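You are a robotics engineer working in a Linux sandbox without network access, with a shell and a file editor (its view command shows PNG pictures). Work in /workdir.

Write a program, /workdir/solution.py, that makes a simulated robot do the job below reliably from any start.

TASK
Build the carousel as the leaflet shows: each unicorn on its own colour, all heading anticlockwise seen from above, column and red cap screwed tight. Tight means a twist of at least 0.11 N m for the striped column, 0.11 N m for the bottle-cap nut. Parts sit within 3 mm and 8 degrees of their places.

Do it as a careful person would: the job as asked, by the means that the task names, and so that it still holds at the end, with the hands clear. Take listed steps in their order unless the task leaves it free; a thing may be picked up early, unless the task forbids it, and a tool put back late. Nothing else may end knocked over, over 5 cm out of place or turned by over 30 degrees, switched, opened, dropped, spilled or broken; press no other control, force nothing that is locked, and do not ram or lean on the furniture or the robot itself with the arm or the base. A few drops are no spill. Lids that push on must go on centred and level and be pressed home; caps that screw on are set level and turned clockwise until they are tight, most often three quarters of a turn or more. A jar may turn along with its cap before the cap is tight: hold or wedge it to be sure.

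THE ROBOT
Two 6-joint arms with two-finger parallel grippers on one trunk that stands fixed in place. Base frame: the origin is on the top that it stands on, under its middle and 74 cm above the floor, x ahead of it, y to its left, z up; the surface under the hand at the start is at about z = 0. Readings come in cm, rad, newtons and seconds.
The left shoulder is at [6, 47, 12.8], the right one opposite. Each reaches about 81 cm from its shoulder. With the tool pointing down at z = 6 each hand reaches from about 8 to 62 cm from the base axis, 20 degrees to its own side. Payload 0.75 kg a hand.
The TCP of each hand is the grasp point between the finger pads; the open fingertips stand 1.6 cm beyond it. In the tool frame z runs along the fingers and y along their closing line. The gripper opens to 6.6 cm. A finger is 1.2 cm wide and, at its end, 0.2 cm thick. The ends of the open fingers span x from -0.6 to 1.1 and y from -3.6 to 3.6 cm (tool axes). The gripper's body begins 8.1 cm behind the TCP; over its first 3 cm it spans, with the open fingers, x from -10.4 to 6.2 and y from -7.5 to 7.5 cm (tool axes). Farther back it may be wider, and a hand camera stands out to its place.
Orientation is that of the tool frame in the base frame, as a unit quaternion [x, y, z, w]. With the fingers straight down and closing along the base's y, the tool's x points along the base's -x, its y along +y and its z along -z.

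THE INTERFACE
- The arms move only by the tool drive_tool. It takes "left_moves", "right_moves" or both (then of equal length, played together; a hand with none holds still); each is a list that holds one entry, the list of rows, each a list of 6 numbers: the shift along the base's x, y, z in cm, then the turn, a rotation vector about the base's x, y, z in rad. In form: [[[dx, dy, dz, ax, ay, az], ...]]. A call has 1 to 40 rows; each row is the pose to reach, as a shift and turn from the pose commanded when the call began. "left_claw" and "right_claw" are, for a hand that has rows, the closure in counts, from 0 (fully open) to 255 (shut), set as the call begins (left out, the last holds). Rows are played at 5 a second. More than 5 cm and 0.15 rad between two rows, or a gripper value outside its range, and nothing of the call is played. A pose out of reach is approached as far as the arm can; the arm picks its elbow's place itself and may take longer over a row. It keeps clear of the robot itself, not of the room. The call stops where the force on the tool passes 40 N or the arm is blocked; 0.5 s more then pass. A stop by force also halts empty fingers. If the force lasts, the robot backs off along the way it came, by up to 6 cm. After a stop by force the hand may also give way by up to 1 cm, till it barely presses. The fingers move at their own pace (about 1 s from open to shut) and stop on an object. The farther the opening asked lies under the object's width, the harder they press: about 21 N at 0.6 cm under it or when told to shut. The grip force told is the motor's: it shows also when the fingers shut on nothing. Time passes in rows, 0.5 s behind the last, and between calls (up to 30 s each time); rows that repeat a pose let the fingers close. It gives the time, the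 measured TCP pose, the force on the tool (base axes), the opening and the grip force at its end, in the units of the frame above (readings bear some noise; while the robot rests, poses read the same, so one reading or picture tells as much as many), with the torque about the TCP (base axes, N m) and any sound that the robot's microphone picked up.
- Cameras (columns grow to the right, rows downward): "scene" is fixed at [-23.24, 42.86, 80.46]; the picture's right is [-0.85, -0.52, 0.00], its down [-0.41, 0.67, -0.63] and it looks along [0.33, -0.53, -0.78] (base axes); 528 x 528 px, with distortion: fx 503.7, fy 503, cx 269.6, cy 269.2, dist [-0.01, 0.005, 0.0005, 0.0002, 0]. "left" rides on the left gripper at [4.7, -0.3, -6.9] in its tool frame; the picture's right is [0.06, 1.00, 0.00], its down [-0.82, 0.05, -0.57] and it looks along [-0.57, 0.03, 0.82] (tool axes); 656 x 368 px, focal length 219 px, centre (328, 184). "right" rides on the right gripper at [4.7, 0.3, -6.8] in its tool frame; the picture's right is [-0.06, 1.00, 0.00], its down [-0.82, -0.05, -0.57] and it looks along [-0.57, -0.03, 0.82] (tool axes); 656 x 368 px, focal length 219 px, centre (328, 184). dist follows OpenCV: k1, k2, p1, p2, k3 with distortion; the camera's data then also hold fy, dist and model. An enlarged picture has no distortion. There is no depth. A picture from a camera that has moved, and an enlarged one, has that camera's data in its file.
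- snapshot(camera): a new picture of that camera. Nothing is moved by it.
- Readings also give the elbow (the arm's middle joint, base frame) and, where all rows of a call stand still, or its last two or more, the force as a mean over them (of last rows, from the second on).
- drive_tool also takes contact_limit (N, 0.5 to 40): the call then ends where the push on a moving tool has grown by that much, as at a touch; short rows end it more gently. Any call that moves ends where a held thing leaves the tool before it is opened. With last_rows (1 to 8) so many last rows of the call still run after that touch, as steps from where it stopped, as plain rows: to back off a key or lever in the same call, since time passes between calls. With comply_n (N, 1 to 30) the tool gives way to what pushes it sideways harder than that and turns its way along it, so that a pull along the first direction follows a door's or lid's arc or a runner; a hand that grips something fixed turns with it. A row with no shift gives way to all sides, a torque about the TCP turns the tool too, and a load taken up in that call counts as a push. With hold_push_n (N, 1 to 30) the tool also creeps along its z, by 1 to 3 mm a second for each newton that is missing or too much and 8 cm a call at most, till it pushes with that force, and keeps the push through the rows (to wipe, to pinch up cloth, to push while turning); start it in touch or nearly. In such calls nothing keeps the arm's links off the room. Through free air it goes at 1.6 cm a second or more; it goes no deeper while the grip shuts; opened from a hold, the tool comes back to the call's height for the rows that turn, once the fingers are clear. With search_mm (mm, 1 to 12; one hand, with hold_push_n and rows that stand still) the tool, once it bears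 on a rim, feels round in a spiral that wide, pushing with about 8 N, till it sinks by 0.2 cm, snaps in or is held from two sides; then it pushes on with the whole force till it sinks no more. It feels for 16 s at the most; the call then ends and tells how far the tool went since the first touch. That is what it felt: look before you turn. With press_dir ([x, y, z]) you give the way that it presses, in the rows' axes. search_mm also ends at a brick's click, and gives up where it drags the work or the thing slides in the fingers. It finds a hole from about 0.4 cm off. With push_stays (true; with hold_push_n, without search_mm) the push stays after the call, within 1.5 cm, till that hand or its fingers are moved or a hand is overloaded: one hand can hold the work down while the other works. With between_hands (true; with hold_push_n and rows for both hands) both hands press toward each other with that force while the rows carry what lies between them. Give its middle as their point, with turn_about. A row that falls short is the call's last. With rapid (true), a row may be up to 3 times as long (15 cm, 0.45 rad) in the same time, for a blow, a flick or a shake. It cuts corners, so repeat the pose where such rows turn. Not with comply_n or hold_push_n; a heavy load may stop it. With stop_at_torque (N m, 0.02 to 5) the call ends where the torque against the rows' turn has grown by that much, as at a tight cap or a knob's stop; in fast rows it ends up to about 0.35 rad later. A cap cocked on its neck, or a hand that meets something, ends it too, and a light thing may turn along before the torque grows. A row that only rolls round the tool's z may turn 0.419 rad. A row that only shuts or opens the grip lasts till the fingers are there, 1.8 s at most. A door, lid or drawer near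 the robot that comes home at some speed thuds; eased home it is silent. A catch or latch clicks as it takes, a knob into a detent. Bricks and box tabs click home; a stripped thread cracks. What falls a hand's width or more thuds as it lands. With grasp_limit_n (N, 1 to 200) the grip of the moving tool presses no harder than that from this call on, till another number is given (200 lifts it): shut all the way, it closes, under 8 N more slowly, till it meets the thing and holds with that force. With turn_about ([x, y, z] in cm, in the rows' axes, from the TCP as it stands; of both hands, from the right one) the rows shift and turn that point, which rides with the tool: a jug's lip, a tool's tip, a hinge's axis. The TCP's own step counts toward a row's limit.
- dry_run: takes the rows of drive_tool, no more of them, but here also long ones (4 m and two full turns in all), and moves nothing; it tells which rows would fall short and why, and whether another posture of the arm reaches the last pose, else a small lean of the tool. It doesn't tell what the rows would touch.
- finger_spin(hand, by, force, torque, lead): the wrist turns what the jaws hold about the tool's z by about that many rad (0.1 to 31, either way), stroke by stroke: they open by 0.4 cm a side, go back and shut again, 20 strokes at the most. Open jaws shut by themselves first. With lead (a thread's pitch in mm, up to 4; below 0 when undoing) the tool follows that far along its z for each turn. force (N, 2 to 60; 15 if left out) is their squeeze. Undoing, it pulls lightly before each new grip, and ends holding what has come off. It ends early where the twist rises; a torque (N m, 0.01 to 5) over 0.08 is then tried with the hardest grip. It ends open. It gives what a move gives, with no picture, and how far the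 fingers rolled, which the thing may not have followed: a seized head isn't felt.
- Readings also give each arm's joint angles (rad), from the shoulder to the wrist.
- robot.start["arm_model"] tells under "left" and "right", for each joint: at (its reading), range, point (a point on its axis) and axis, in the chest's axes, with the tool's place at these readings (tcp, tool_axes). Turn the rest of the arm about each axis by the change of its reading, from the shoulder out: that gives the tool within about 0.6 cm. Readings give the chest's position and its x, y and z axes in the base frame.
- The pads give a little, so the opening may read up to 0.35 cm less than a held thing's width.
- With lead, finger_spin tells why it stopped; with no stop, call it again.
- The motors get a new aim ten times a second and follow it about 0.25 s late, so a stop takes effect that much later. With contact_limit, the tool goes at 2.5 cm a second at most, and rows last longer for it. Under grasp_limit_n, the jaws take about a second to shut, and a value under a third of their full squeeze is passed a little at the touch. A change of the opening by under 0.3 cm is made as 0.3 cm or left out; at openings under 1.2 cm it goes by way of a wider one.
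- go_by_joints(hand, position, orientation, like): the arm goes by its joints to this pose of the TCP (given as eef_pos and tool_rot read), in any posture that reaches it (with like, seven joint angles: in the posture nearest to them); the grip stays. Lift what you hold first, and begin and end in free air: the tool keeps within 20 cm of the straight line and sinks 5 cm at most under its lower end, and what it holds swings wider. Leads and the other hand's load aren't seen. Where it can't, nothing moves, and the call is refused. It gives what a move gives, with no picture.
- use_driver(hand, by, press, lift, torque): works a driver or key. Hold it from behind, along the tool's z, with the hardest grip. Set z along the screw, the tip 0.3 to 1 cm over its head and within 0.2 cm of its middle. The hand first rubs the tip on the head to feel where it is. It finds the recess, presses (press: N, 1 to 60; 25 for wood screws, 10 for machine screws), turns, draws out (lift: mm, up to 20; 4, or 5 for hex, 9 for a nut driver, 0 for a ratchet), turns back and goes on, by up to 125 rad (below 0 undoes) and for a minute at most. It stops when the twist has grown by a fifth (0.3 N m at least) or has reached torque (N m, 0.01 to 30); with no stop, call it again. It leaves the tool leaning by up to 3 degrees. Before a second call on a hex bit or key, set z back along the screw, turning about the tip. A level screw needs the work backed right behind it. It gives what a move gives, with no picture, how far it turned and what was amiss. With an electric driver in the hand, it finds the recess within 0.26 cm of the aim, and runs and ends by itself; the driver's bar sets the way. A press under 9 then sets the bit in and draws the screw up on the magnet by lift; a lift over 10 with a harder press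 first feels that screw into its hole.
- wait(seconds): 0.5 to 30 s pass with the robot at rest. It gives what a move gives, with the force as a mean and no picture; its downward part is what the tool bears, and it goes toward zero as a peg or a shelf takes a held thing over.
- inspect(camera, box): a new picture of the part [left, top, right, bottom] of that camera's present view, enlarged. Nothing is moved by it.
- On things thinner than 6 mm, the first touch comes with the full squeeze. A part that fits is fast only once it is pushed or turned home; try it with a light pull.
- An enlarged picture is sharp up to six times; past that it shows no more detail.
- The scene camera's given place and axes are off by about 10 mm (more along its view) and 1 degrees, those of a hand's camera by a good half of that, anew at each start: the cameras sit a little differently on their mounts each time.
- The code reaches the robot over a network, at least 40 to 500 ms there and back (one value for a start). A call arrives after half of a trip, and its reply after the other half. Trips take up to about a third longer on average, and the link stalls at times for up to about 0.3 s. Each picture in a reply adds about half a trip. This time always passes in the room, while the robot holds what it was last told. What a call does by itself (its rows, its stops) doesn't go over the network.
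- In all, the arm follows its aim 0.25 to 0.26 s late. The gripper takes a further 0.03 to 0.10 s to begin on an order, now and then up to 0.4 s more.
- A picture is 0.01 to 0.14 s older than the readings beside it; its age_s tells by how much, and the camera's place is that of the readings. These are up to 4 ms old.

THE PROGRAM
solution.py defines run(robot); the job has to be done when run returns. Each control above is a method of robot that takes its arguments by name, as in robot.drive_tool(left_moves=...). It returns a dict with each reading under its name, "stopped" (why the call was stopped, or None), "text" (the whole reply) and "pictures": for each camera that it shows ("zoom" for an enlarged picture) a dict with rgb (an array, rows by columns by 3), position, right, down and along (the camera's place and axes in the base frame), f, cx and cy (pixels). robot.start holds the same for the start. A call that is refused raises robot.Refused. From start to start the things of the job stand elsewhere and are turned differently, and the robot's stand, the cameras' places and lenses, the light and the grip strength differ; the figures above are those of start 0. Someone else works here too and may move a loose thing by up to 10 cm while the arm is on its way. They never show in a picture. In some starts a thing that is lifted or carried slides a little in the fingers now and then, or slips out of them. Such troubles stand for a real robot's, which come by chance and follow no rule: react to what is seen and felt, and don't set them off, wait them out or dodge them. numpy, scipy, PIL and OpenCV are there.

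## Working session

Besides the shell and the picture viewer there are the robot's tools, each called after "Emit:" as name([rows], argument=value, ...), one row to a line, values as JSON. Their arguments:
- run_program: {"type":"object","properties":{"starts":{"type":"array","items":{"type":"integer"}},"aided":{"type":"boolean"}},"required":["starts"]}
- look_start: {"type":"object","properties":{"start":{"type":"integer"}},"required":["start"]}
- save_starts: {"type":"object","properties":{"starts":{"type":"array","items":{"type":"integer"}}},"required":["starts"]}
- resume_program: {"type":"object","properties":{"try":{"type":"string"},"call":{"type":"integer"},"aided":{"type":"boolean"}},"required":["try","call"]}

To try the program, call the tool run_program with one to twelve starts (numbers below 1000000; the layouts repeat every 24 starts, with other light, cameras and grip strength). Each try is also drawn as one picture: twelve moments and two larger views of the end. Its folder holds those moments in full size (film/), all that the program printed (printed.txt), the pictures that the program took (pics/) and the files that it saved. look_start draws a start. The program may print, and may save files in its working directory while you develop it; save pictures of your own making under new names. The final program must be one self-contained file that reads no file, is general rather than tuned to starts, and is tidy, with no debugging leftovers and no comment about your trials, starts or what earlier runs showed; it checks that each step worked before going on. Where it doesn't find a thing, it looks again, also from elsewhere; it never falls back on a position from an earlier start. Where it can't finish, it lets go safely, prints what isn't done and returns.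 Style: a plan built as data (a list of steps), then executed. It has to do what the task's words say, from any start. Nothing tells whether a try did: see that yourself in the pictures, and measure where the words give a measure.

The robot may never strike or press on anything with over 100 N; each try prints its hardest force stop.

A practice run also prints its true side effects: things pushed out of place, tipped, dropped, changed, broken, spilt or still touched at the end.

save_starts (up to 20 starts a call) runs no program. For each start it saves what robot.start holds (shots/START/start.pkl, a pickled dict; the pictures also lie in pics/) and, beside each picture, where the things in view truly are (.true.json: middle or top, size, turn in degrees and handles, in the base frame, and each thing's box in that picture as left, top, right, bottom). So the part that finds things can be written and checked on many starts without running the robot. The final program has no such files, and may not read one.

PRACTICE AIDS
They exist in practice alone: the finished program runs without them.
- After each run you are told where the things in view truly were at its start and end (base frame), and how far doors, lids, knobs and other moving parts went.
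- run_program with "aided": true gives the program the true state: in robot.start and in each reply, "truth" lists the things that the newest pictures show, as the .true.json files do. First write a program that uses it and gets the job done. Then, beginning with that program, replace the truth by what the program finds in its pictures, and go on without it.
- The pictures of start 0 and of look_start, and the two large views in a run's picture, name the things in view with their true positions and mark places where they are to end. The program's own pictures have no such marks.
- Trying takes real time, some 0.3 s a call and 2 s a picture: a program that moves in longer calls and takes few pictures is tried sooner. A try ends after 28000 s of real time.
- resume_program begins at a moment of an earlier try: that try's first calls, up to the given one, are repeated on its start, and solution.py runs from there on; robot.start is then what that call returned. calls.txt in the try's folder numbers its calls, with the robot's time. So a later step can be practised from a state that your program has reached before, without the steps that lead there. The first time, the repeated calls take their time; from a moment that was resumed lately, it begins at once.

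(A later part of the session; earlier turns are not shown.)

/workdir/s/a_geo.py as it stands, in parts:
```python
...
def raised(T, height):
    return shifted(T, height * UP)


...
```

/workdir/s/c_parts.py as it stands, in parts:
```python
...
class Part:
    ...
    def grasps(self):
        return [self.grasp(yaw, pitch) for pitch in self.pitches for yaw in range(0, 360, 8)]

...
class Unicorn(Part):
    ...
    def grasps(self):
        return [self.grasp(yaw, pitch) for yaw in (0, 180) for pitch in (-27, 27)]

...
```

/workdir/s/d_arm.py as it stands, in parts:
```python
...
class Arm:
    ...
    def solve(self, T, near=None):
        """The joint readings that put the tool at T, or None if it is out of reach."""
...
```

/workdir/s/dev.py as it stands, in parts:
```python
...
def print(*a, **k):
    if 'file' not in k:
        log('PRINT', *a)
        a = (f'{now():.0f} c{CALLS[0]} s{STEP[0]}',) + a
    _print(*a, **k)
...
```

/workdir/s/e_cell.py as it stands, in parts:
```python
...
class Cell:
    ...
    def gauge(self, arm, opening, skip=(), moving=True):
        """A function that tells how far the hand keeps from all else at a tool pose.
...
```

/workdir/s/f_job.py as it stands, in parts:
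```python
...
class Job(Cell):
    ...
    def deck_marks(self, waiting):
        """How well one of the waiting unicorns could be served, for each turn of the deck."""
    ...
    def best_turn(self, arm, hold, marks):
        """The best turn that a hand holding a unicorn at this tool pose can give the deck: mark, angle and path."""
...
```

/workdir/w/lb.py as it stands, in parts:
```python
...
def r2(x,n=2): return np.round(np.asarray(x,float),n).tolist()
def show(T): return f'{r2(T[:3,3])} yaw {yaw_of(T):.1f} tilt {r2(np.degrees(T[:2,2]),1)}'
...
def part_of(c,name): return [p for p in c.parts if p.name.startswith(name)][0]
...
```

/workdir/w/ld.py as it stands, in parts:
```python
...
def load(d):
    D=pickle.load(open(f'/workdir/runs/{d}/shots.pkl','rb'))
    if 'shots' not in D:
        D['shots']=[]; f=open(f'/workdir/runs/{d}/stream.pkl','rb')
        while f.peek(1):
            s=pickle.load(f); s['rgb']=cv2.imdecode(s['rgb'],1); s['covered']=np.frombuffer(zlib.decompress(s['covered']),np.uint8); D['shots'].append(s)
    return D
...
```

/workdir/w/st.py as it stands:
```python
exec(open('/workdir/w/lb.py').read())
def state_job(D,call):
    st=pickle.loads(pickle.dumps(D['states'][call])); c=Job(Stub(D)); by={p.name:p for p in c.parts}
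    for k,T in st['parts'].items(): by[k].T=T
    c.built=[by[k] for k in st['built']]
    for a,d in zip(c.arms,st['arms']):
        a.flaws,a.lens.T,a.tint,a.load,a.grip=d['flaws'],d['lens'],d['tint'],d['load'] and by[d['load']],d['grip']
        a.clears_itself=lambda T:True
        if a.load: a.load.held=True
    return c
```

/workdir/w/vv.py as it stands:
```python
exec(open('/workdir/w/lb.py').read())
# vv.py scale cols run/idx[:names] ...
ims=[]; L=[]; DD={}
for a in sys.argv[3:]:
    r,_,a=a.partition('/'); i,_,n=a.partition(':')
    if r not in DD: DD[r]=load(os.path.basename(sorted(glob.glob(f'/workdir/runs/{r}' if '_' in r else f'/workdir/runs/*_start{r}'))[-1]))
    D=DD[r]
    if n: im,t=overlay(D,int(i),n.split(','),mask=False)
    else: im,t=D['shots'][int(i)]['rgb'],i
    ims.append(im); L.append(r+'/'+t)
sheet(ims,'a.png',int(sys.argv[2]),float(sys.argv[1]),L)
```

View /workdir/w/a.png

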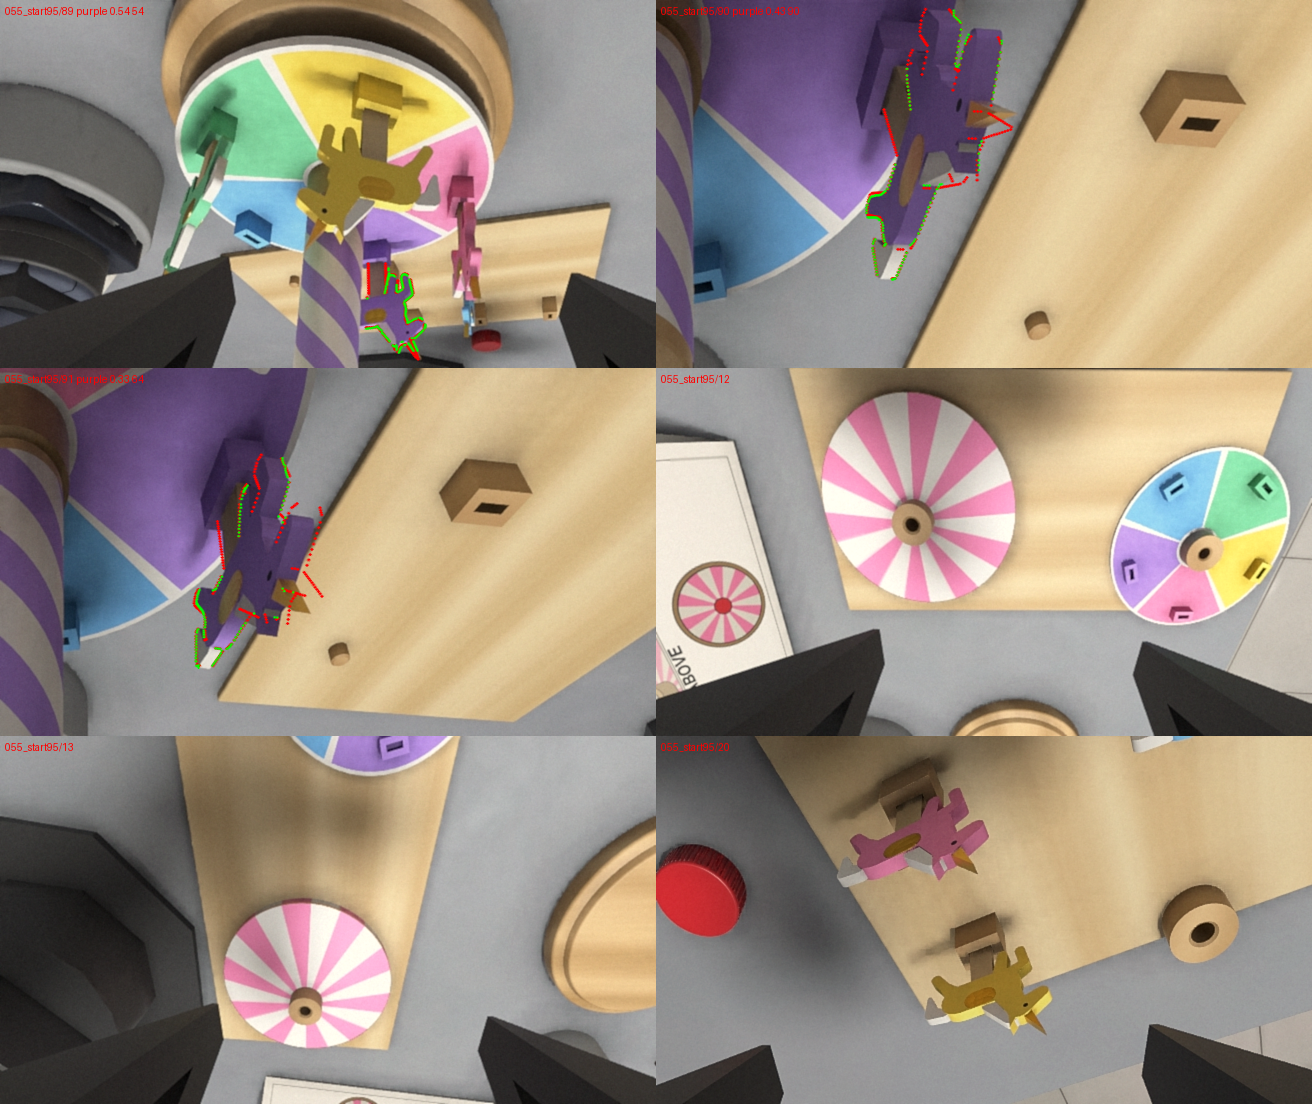

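```bash
cd /workdir/w; cat > t15.py <<'EOF'
exec(open('/workdir/w/st.py').read())
D=load('055_start95'); print(sorted(D['states']))
c=state_job(D,335); blue=part_of(c,'blue'); pur=part_of(c,'purple')
print(show(c.base.T), show(c.deck.T), show(blue.T))
marks=c.deck_marks([blue]); print({k:round(v,1) for k,v in marks.items()})
for part in c.built:
  if part.flat:
    for arm in c.arms:
      for n,g in enumerate(part.grasps()):
        room=c.gauge(arm,2,[part],False); T=part.T@g
        b=c.best_turn(arm,T,marks)
        print(part.name,arm.side,n,r2(T[:3,3],1),r2(T[:3,2]),'room',r2([room(raised(T,z)) for z in (0,1,2,3,4,5,6,8)]),r2(b[:2]), arm.solve(T) is not None)
EOF
python t15.py
```

```text
[0, 44, 76, 99, 130, 150, 219, 251, 280, 306, 335, 340, 349, 355, 361]
[15.92, -0.88, 0.04] yaw 86.4 tilt [0.1, 0.2] [15.94, -0.86, 4.47] yaw -18.6 tilt [0.1, 0.2] [19.86, -15.16, 0.49] yaw 88.0 tilt [0.8, 0.1]
{-90: np.float64(-0.5), -75: -9.5, -60: -9.4, -45: -9.3, -30: np.float64(-1.5), -15: -9.1, 0: -9.0, 15: -9.1, 30: -9.2, 45: -9.3, 60: np.float64(-1.5), 75: np.float64(0.6), 90: np.float64(0.7)}
pink unicorn left 0 [21.5, -2.0, 9.5] [-0.15, -0.43, -0.89] room [0.76, 1.11, 1.29, 1.29, 1.67, 1.98, 2.31, 3.0] [-1.71, -30.0] True
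pink unicorn left 1 [21.2, -2.7, 9.8] [0.14, 0.43, -0.89] room [0.69, 1.0, 1.15, 1.17, 1.6, 1.94, 2.3, 3.0] [-99.0, 0.0] False
pink unicorn left 2 [21.0, -3.3, 9.5] [0.14, 0.43, -0.89] room [0.33, 1.1, 1.32, 1.33, 1.69, 1.97, 2.3, 3.0] [-99.0, 0.0] False
pink unicorn left 3 [21.3, -2.6, 9.8] [-0.15, -0.43, -0.89] room [0.73, 0.99, 1.15, 1.19, 1.62, 1.96, 2.3, 3.0] [0.54, 90.0] True
pink unicorn right 0 [21.5, -2.0, 9.5] [-0.15, -0.43, -0.89] room [0.76, 1.11, 1.29, 1.29, 1.67, 1.98, 2.31, 3.0] [-0.6, -90.0] True
pink unicorn right 1 [21.2, -2.7, 9.8] [0.14, 0.43, -0.89] room [0.69, 1.0, 1.15, 1.17, 1.6, 1.94, 2.3, 3.0] [0.5, 90.0] True
pink unicorn right 2 [21.0, -3.3, 9.5] [0.14, 0.43, -0.89] room [0.33, 1.1, 1.32, 1.33, 1.69, 1.97, 2.3, 3.0] [-99.0, 0.0] False
pink unicorn right 3 [21.3, -2.6, 9.8] [-0.15, -0.43, -0.89] room [0.73, 0.99, 1.15, 1.19, 1.62, 1.96, 2.3, 3.0] [-99.0, 0.0] False
green unicorn left 0 [12.1, 3.3, 9.5] [0.37, 0.26, -0.89] room [0.0, 0.0, 0.0, 0.0, 0.0, 0.0, 0.0, 0.0] [-99.0, 0.0] True
green unicorn left 1 [12.7, 3.8, 9.8] [-0.37, -0.27, -0.89] room [0.69, 1.01, 1.13, 1.16, 1.59, 1.93, 2.28, 2.98] [-0.88, -90.0] True
green unicorn left 2 [13.2, 4.1, 9.5] [-0.37, -0.27, -0.89] room [0.33, 1.07, 1.3, 1.3, 1.66, 1.95, 2.28, 2.98] [-0.57, -90.0] True
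green unicorn left 3 [12.7, 3.7, 9.8] [0.37, 0.26, -0.89] room [0.0, 0.0, 0.0, 0.0, 0.0, 0.0, 0.0, 0.0] [-99.0, 0.0] True
green unicorn right 0 [12.1, 3.3, 9.5] [0.37, 0.26, -0.89] room [0.0, 0.0, 0.0, 0.0, 0.0, 0.0, 0.0, 0.0] [-99.0, 0.0] True
green unicorn right 1 [12.7, 3.8, 9.8] [-0.37, -0.27, -0.89] room [0.69, 1.01, 1.13, 1.16, 1.59, 1.93, 2.28, 2.98] [-99.0, 0.0] True
green unicorn right 2 [13.2, 4.1, 9.5] [-0.37, -0.27, -0.89] room [0.33, 1.07, 1.3, 1.3, 1.66, 1.95, 2.28, 2.98] [-99.0, 0.0] True
green unicorn right 3 [12.7, 3.7, 9.8] [0.37, 0.26, -0.89] room [0.0, 0.0, 0.0, 0.0, 0.0, 0.0, 0.0, 0.0] [-99.0, 0.0] True
yellow unicorn left 0 [18.7, 4.1, 9.5] [0.36, -0.27, -0.89] room [0.74, 1.04, 1.32, 1.32, 1.66, 1.94, 2.27, 2.96] [-2.2, -30.0] True
yellow unicorn left 1 [19.3, 3.6, 9.8] [-0.37, 0.27, -0.89] room [0.69, 1.0, 1.14, 1.18, 1.61, 1.95, 2.29, 2.99] [0.59, 90.0] True
yellow unicorn left 2 [19.8, 3.3, 9.5] [-0.37, 0.27, -0.89] room [0.33, 1.04, 1.29, 1.28, 1.66, 1.96, 2.3, 2.99] [0.49, 90.0] True
yellow unicorn left 3 [19.2, 3.7, 9.8] [0.36, -0.27, -0.89] room [0.7, 1.0, 1.13, 1.15, 1.58, 1.92, 2.27, 2.96] [-0.56, -90.0] True
yellow unicorn right 0 [18.7, 4.1, 9.5] [0.36, -0.27, -0.89] room [0.74, 1.04, 1.32, 1.32, 1.66, 1.94, 2.27, 2.96] [-9.08, 0.0] True
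yellow unicorn right 1 [19.3, 3.6, 9.8] [-0.37, 0.27, -0.89] room [0.69, 1.0, 1.14, 1.18, 1.61, 1.95, 2.29, 2.99] [-0.6, -90.0] True
yellow unicorn right 2 [19.8, 3.3, 9.5] [-0.37, 0.27, -0.89] room [0.33, 1.04, 1.29, 1.28, 1.66, 1.96, 2.3, 2.99] [-1.76, -30.0] True
yellow unicorn right 3 [19.2, 3.7, 9.8] [0.36, -0.27, -0.89] room [0.7, 1.0, 1.13, 1.15, 1.58, 1.92, 2.27, 2.96] [-9.21, 0.0] True
purple unicorn left 0 [16.6, -6.5, 9.5] [-0.46, 0.0, -0.89] room [0.78, 1.05, 1.31, 1.32, 1.68, 1.98, 2.32, 3.04] [0.4, 90.0] True
purple unicorn left 1 [15.8, -6.4, 9.9] [0.45, -0.01, -0.89] room [0.5, 0.85, 0.4, 0.65, 0.6, 0.48, 0.83, 0.63] [-9.16, 0.0] True
purple unicorn left 2 [15.2, -6.4, 9.5] [0.45, -0.01, -0.89] room [0.34, 0.41, 0.36, 0.4, 0.48, 0.31, 0.41, 0.4] [-99.0, 0.0] True
purple unicorn left 3 [15.9, -6.4, 9.9] [-0.46, 0.0, -0.89] room [0.69, 1.01, 1.14, 1.18, 1.61, 1.97, 2.32, 3.04] [0.68, 90.0] True
purple unicorn right 0 [16.6, -6.5, 9.5] [-0.46, 0.0, -0.89] room [0.78, 1.05, 1.31, 1.32, 1.68, 1.98, 2.32, 3.04] [-1.31, -90.0] True
purple unicorn right 1 [15.8, -6.4, 9.9] [0.45, -0.01, -0.89] room [0.5, 0.85, 0.4, 0.65, 0.6, 0.48, 0.83, 0.63] [0.62, 90.0] True
purple unicorn right 2 [15.2, -6.4, 9.5] [0.45, -0.01, -0.89] room [0.34, 0.41, 0.36, 0.4, 0.48, 0.31, 0.41, 0.4] [-99.0, 0.0] True
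purple unicorn right 3 [15.9, -6.4, 9.9] [-0.46, 0.0, -0.89] room [0.69, 1.01, 1.14, 1.18, 1.61, 1.97, 2.32, 3.04] [-0.66, -90.0] True
```

```bash
cd /workdir/runs; grep -h "FAILED" 055_*/log.txt | grep -v "take FAILED\|insert FAILED\|gets_home FAILED" | wc -l; grep "FAILED\|STOPPED\|REFUSED" 055_start{84,86,87,88,89,90,91,92,93,94}/log.txt | grep -v "take FAILED\|insert FAILED\|gets_home FAILED\|'spin'" | cut -c1-230; grep "wring" 055_*/log.txt | cut -c5-330
```

```text
19
055_start89/log.txt:807 c322 refit FAILED the blue unicorn is not where it was 7x[#81 sh 0.28 sup 37 d [-0.29, 0.25, -0.04] [-0.3, -0.4, 1.5]]
055_start90/log.txt:771 c333 measure FAILED the carousel is not where it was 
055_start91/log.txt:790 c345 measure FAILED the carousel is not where it was 
055_start92/log.txt:739 c322 refit FAILED the blue unicorn is not where it was 7x[#83 sh 0.13 sup 26 d [-0.12, -0.2, -0.13] [0.9, 0.9, -3.7]]
055_start93/log.txt:835 c356 refit FAILED the blue unicorn is not where it was 7x[#86 sh 0.34 sup 45 d [-0.29, 0.3, 0.08] [-0.5, -1.2, 0.5]]
start84/log.txt:520 c207 wring 0.23 [(0.01, 2.784), (0.2, 2.747), (0.18, 2.693), (0.23, 2.646), (0.24, 2.601), (-0.02, 2.601)]
start84/log.txt:1145 c468 wring 0.3 [(-0.05, 2.782), (0.06, 2.742), (0.01, 2.688), (0.22, 2.649), (0.14, 2.594), (0.15, 2.536), (0.06, 2.484), (0.19, 2.44), (0.19, 2.396), (0.3, 2.347), (0.37, 2.307), (0.04, 2.307)]
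start85/log.txt:457 c198 wring 0.22 [(0.02, 2.786), (0.22, 2.751), (0.25, 2.704), (-0.02, 2.704)]
start86/log.txt:438 c188 wring 0.21 [(0.01, 2.784), (0.21, 2.754), (0.26, 2.704), (-0.02, 2.704)]
start86/log.txt:1029 c451 wring 0.36 [(0.04, -2.789), (0.1, -2.74), (0.03, -2.697), (0.07, -2.644), (0.02, -2.597), (0.23, -2.557), (0.07, -2.496), (0.36, -2.459), (0.39, -2.416), (0.02, -2.412)]
start87/log.txt:447 c195 wring 0.26 [(-0.01, 2.794), (0.3, 2.759), (0.26, 2.712), (0.02, 2.712)]
start87/log.txt:1037 c459 wring 0.28 [(-0.01, 2.787), (0.06, 2.747), (0.16, 2.705), (0.28, 2.655), (0.45, 2.615), (0.06, 2.613)]
start88/log.txt:440 c192 wring 0.23 [(0.04, 2.791), (0.18, 2.752), (0.26, 2.705), (0.23, 2.658), (0.02, 2.658)]
start88/log.txt:1024 c469 wring 0.05 [(0.04, -2.791), (0.01, -2.751), (0.05, -2.698), (0.03, -2.651), (0.04, -2.599), (0.03, -2.55), (0.04, -2.499), (0.04, -2.449), (0.02, -2.398), (0.02, -2.347), (0.05, -2.295), (0.05, -2.241), (0.02, -2.194), (0.04, -2.14), (0.05, -2.096), (0.01, -2.042), (0.02, -1.99), (0.02, -1.944), (0.
start88/log.txt:1048 c483 wring 0.27 [(-0.03, -2.784), (0.27, -2.751), (0.41, -2.712), (0.06, -2.71)]
start89/log.txt:489 c200 wring 0.23 [(0.03, 2.789), (0.23, 2.754), (0.28, 2.705), (-0.01, 2.704)]
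start89/log.txt:1156 c474 wring 0.29 [(0.01, -2.796), (0.29, -2.761), (0.48, -2.726), (0.08, -2.726)]
start90/log.txt:465 c197 wring 0.24 [(0.02, 2.787), (0.24, 2.752), (0.27, 2.705), (-0.0, 2.705)]
start90/log.txt:1130 c492 wring 0.36 [(0.05, 2.784), (0.12, 2.74), (0.01, 2.69), (0.36, 2.658), (0.39, 2.608), (-0.02, 2.608)]
start91/log.txt:475 c207 wring 0.24 [(0.02, 2.796), (0.24, 2.765), (0.3, 2.716), (-0.05, 2.716)]
start91/log.txt:1170 c510 wring 0.21 [(-0.01, 2.787), (0.06, 2.74), (0.24, 2.7), (0.21, 2.655), (-0.01, 2.653)]
start92/log.txt:458 c198 wring 0.22 [(0.04, 2.786), (0.2, 2.752), (0.23, 2.704), (0.22, 2.656), (-0.02, 2.656)]
start92/log.txt:1065 c482 wring 0.38 [(0.04, -2.789), (0.12, -2.745), (0.08, -2.697), (0.08, -2.646), (0.07, -2.595), (0.14, -2.541), (0.1, -2.494), (0.05, -2.442), (0.06, -2.391), (0.08, -2.342), (0.08, -2.29), (0.05, -2.244), (0.05, -2.192), (0.1, -2.145), (0.14, -2.096), (0.07, -2.049), (0.18, -2.002), (0.42, -1.962), (0.
start93/log.txt:506 c220 wring 0.21 [(-0.06, 2.791), (0.04, 2.751), (0.13, 2.705), (0.09, 2.653), (0.16, 2.609), (0.19, 2.559), (0.19, 2.51), (0.07, 2.45), (0.13, 2.402), (0.04, 2.353), (0.07, 2.302), (0.14, 2.257), (0.25, 2.211), (0.21, 2.159), (-0.02, 2.161)]
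start93/log.txt:1152 c499 wring 0.27 [(-0.01, 2.786), (0.04, 2.742), (0.05, 2.69), (0.05, 2.641), (0.03, 2.587), (0.18, 2.546), (0.27, 2.506), (0.46, 2.464), (0.07, 2.464)]
start94/log.txt:445 c213 wring 0.21 [(0.0, 2.794), (0.2, 2.765), (0.26, 2.716), (0.15, 2.658), (0.09, 2.602), (0.21, 2.557), (0.21, 2.506), (0.01, 2.506)]
start94/log.txt:980 c470 wring 0.39 [(0.0, -2.791), (0.04, -2.747), (0.39, -2.721), (0.47, -2.67), (0.09, -2.669)]
start95/log.txt:483 c211 wring 0.27 [(0.08, -2.789), (0.27, -2.758), (0.31, -2.704), (-0.04, -2.702)]
```

```bash
cd /workdir/runs; grep -B12 -A12 "measure FAILED" 055_start90/log.txt | cut -c1-200; echo; grep -B12 -A12 "measure FAILED" 055_start91/log.txt | cut -c1-200; cd ../w;  python vv.py 1 2 055_start90/85:deck 055_start90/86:deck 055_start91/89:deck 055_start91/90:deck 055_start92/83:blue 055_start93/86:blue && echo ok
```

```text
739 c320 settle n1 [-0.07, -0.02, 0.04] [-0.4, 0.1, -0.3]
741 c321 take left yellow unicorn grip [-1.48, 0.0, 4.54] [0.45, -0.0, -0.89] F [1.4, 1.3, 1.2] M [0.14, -0.03, -0.04] open 0.19
756 c325 settle n1 [0.06, -0.01, -0.1] [0.1, -0.2, 0.1]
761 c326 watch [18.2, -14.1, 13.2] [0.04, 0.8, -0.61]
761 c327 register True 1x[#83 sh 0.87 sup 140 d [-0.18, 0.1, 0.11] [-0.1, -0.1, -0.9]]
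761 c328 register True 1x[#84 sh 0.90 sup 243 d [0.33, 0.01, -0.07] [0.3, -0.4, 0.5]]
761 c328 measure 1x[#83,84 sh 0.83 sup 238 d [0.0, 0.0, -0.01] [0.2, 0.0, 0.1]] off [0.25, -0.04, 1.99] [-0.0, -0.0, 1.0]
764 c329 settle n1 [-0.01, 0.08, -0.0] [0.0, 0.0, -0.2]
764 c329 line_up 
771 c331 press_to True to -0.29 at -0.17 F [5.1, -10.5, 1.0] M [0.27, 0.04, -0.13] open 0.19
771 c332 register True 9x[#85 sh 0.59 sup 90 d [-0.54, 0.38, 0.01] [0.3, 0.3, -0.1]]
771 c333 register False 9x[#86 sh 0.33 sup 72 d [0.01, 0.15, -0.54] [0.6, 0.0, 2.7]]
771 c333 measure FAILED the carousel is not where it was 
771 c333 gets_home FAILED the carousel is not where it was 
771 c333 insert FAILED the carousel is not where it was 
771 c333 PRINT Trouble: the carousel is not where it was.
771 c333 == recover
792 c340 search deck 1 [0.86, 0.36] [18.07, -0.52, 4.34] yaw -149.6 tilt [0.1, -0.0] 
807 c343 settle n1 [0.01, 0.08, -0.33] [0.3, -0.0, 0.1]
812 c344 watch [18.6, -14.2, 13.3] [0.04, 0.8, -0.6]
812 c345 register True 1x[#88 sh 0.79 sup 125 d [-0.18, 0.0, 0.1] [-0.2, -0.1, -0.8]]
812 c346 register True 1x[#89 sh 0.88 sup 241 d [0.31, 0.07, -0.04] [0.5, -0.3, 0.4]]
812 c346 measure 1x[#88,89 sh 0.81 sup 231 d [-0.02, 0.0, -0.0] [0.2, -0.0, 0.1]] off [0.24, 0.06, 1.91] [0.4, 0.1, 1.0]
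815 c347 settle n1 [0.06, 0.04, 0.16] [-0.2, -0.1, -0.2]
815 c347 line_up 

758 c332 settle n1 [-0.02, -0.03, -0.04] [-0.1, -0.1, 0.2]
760 c333 take left yellow unicorn grip [-1.47, -0.0, 4.44] [0.45, 0.0, -0.89] F [-0.7, -3.0, -0.4] M [0.06, 0.01, 0.07] open 0.17
775 c337 settle n1 [0.04, 0.05, -0.42] [0.3, -0.0, 0.2]
780 c338 watch [17.8, -16.3, 14.3] [0.02, 0.8, -0.59]
780 c339 register True 1x[#87 sh 0.78 sup 114 d [-0.08, -0.02, 0.08] [0.0, -0.1, -0.6]]
780 c340 register True 1x[#88 sh 0.90 sup 253 d [0.18, 0.08, -0.02] [0.2, 0.3, 0.8]]
780 c340 measure 1x[#87,88 sh 0.69 sup 207 d [-0.04, -0.01, 0.07] [0.1, -0.6, 0.1]] off [0.12, 0.12, 1.65] [0.3, -0.7, 0.8]
783 c341 settle n1 [-0.01, 0.02, 0.25] [-0.1, -0.1, -0.2]
783 c341 line_up 
790 c343 press_to True to -0.29 at -0.22 F [7.8, -19.8, 3.2] M [0.07, -0.09, -0.06] open 0.17
790 c344 register True 9x[#89 sh 0.64 sup 95 d [-0.17, -0.53, 0.17] [0.2, -0.0, 0.7]]
790 c345 register False 9x[#90 sh 0.35 sup 86 d [0.2, 0.07, -0.22] [-0.2, -0.2, 2.1]]
790 c345 measure FAILED the carousel is not where it was 
790 c345 gets_home FAILED the carousel is not where it was 
790 c345 insert FAILED the carousel is not where it was 
790 c345 PRINT Trouble: the carousel is not where it was.
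790 c345 == recover
811 c352 search deck 1 [0.79, 0.36] [16.41, -1.9, 4.27] yaw -148.3 tilt [-0.0, 0.1] 
825 c355 settle n1 [0.03, -0.01, 0.27] [-0.0, -0.1, 0.0]
830 c356 watch [18.0, -16.5, 14.0] [0.03, 0.8, -0.6]
830 c357 register True 1x[#92 sh 0.76 sup 110 d [-0.13, 0.09, 0.18] [0.1, -0.3, -0.7]]
830 c358 register True 1x[#93 sh 0.87 sup 244 d [0.16, 0.05, -0.05] [0.3, 0.2, 0.7]]
830 c358 measure 1x[#92,93 sh 0.71 sup 215 d [-0.01, -0.01, -0.01] [0.1, -0.1, 0.0]] off [0.21, -0.14, 2.4] [-0.3, -0.0, 0.7]
833 c359 settle n1 [0.03, -0.02, 0.14] [-0.2, -0.4, -0.1]
833 c359 line_up 
ok
```

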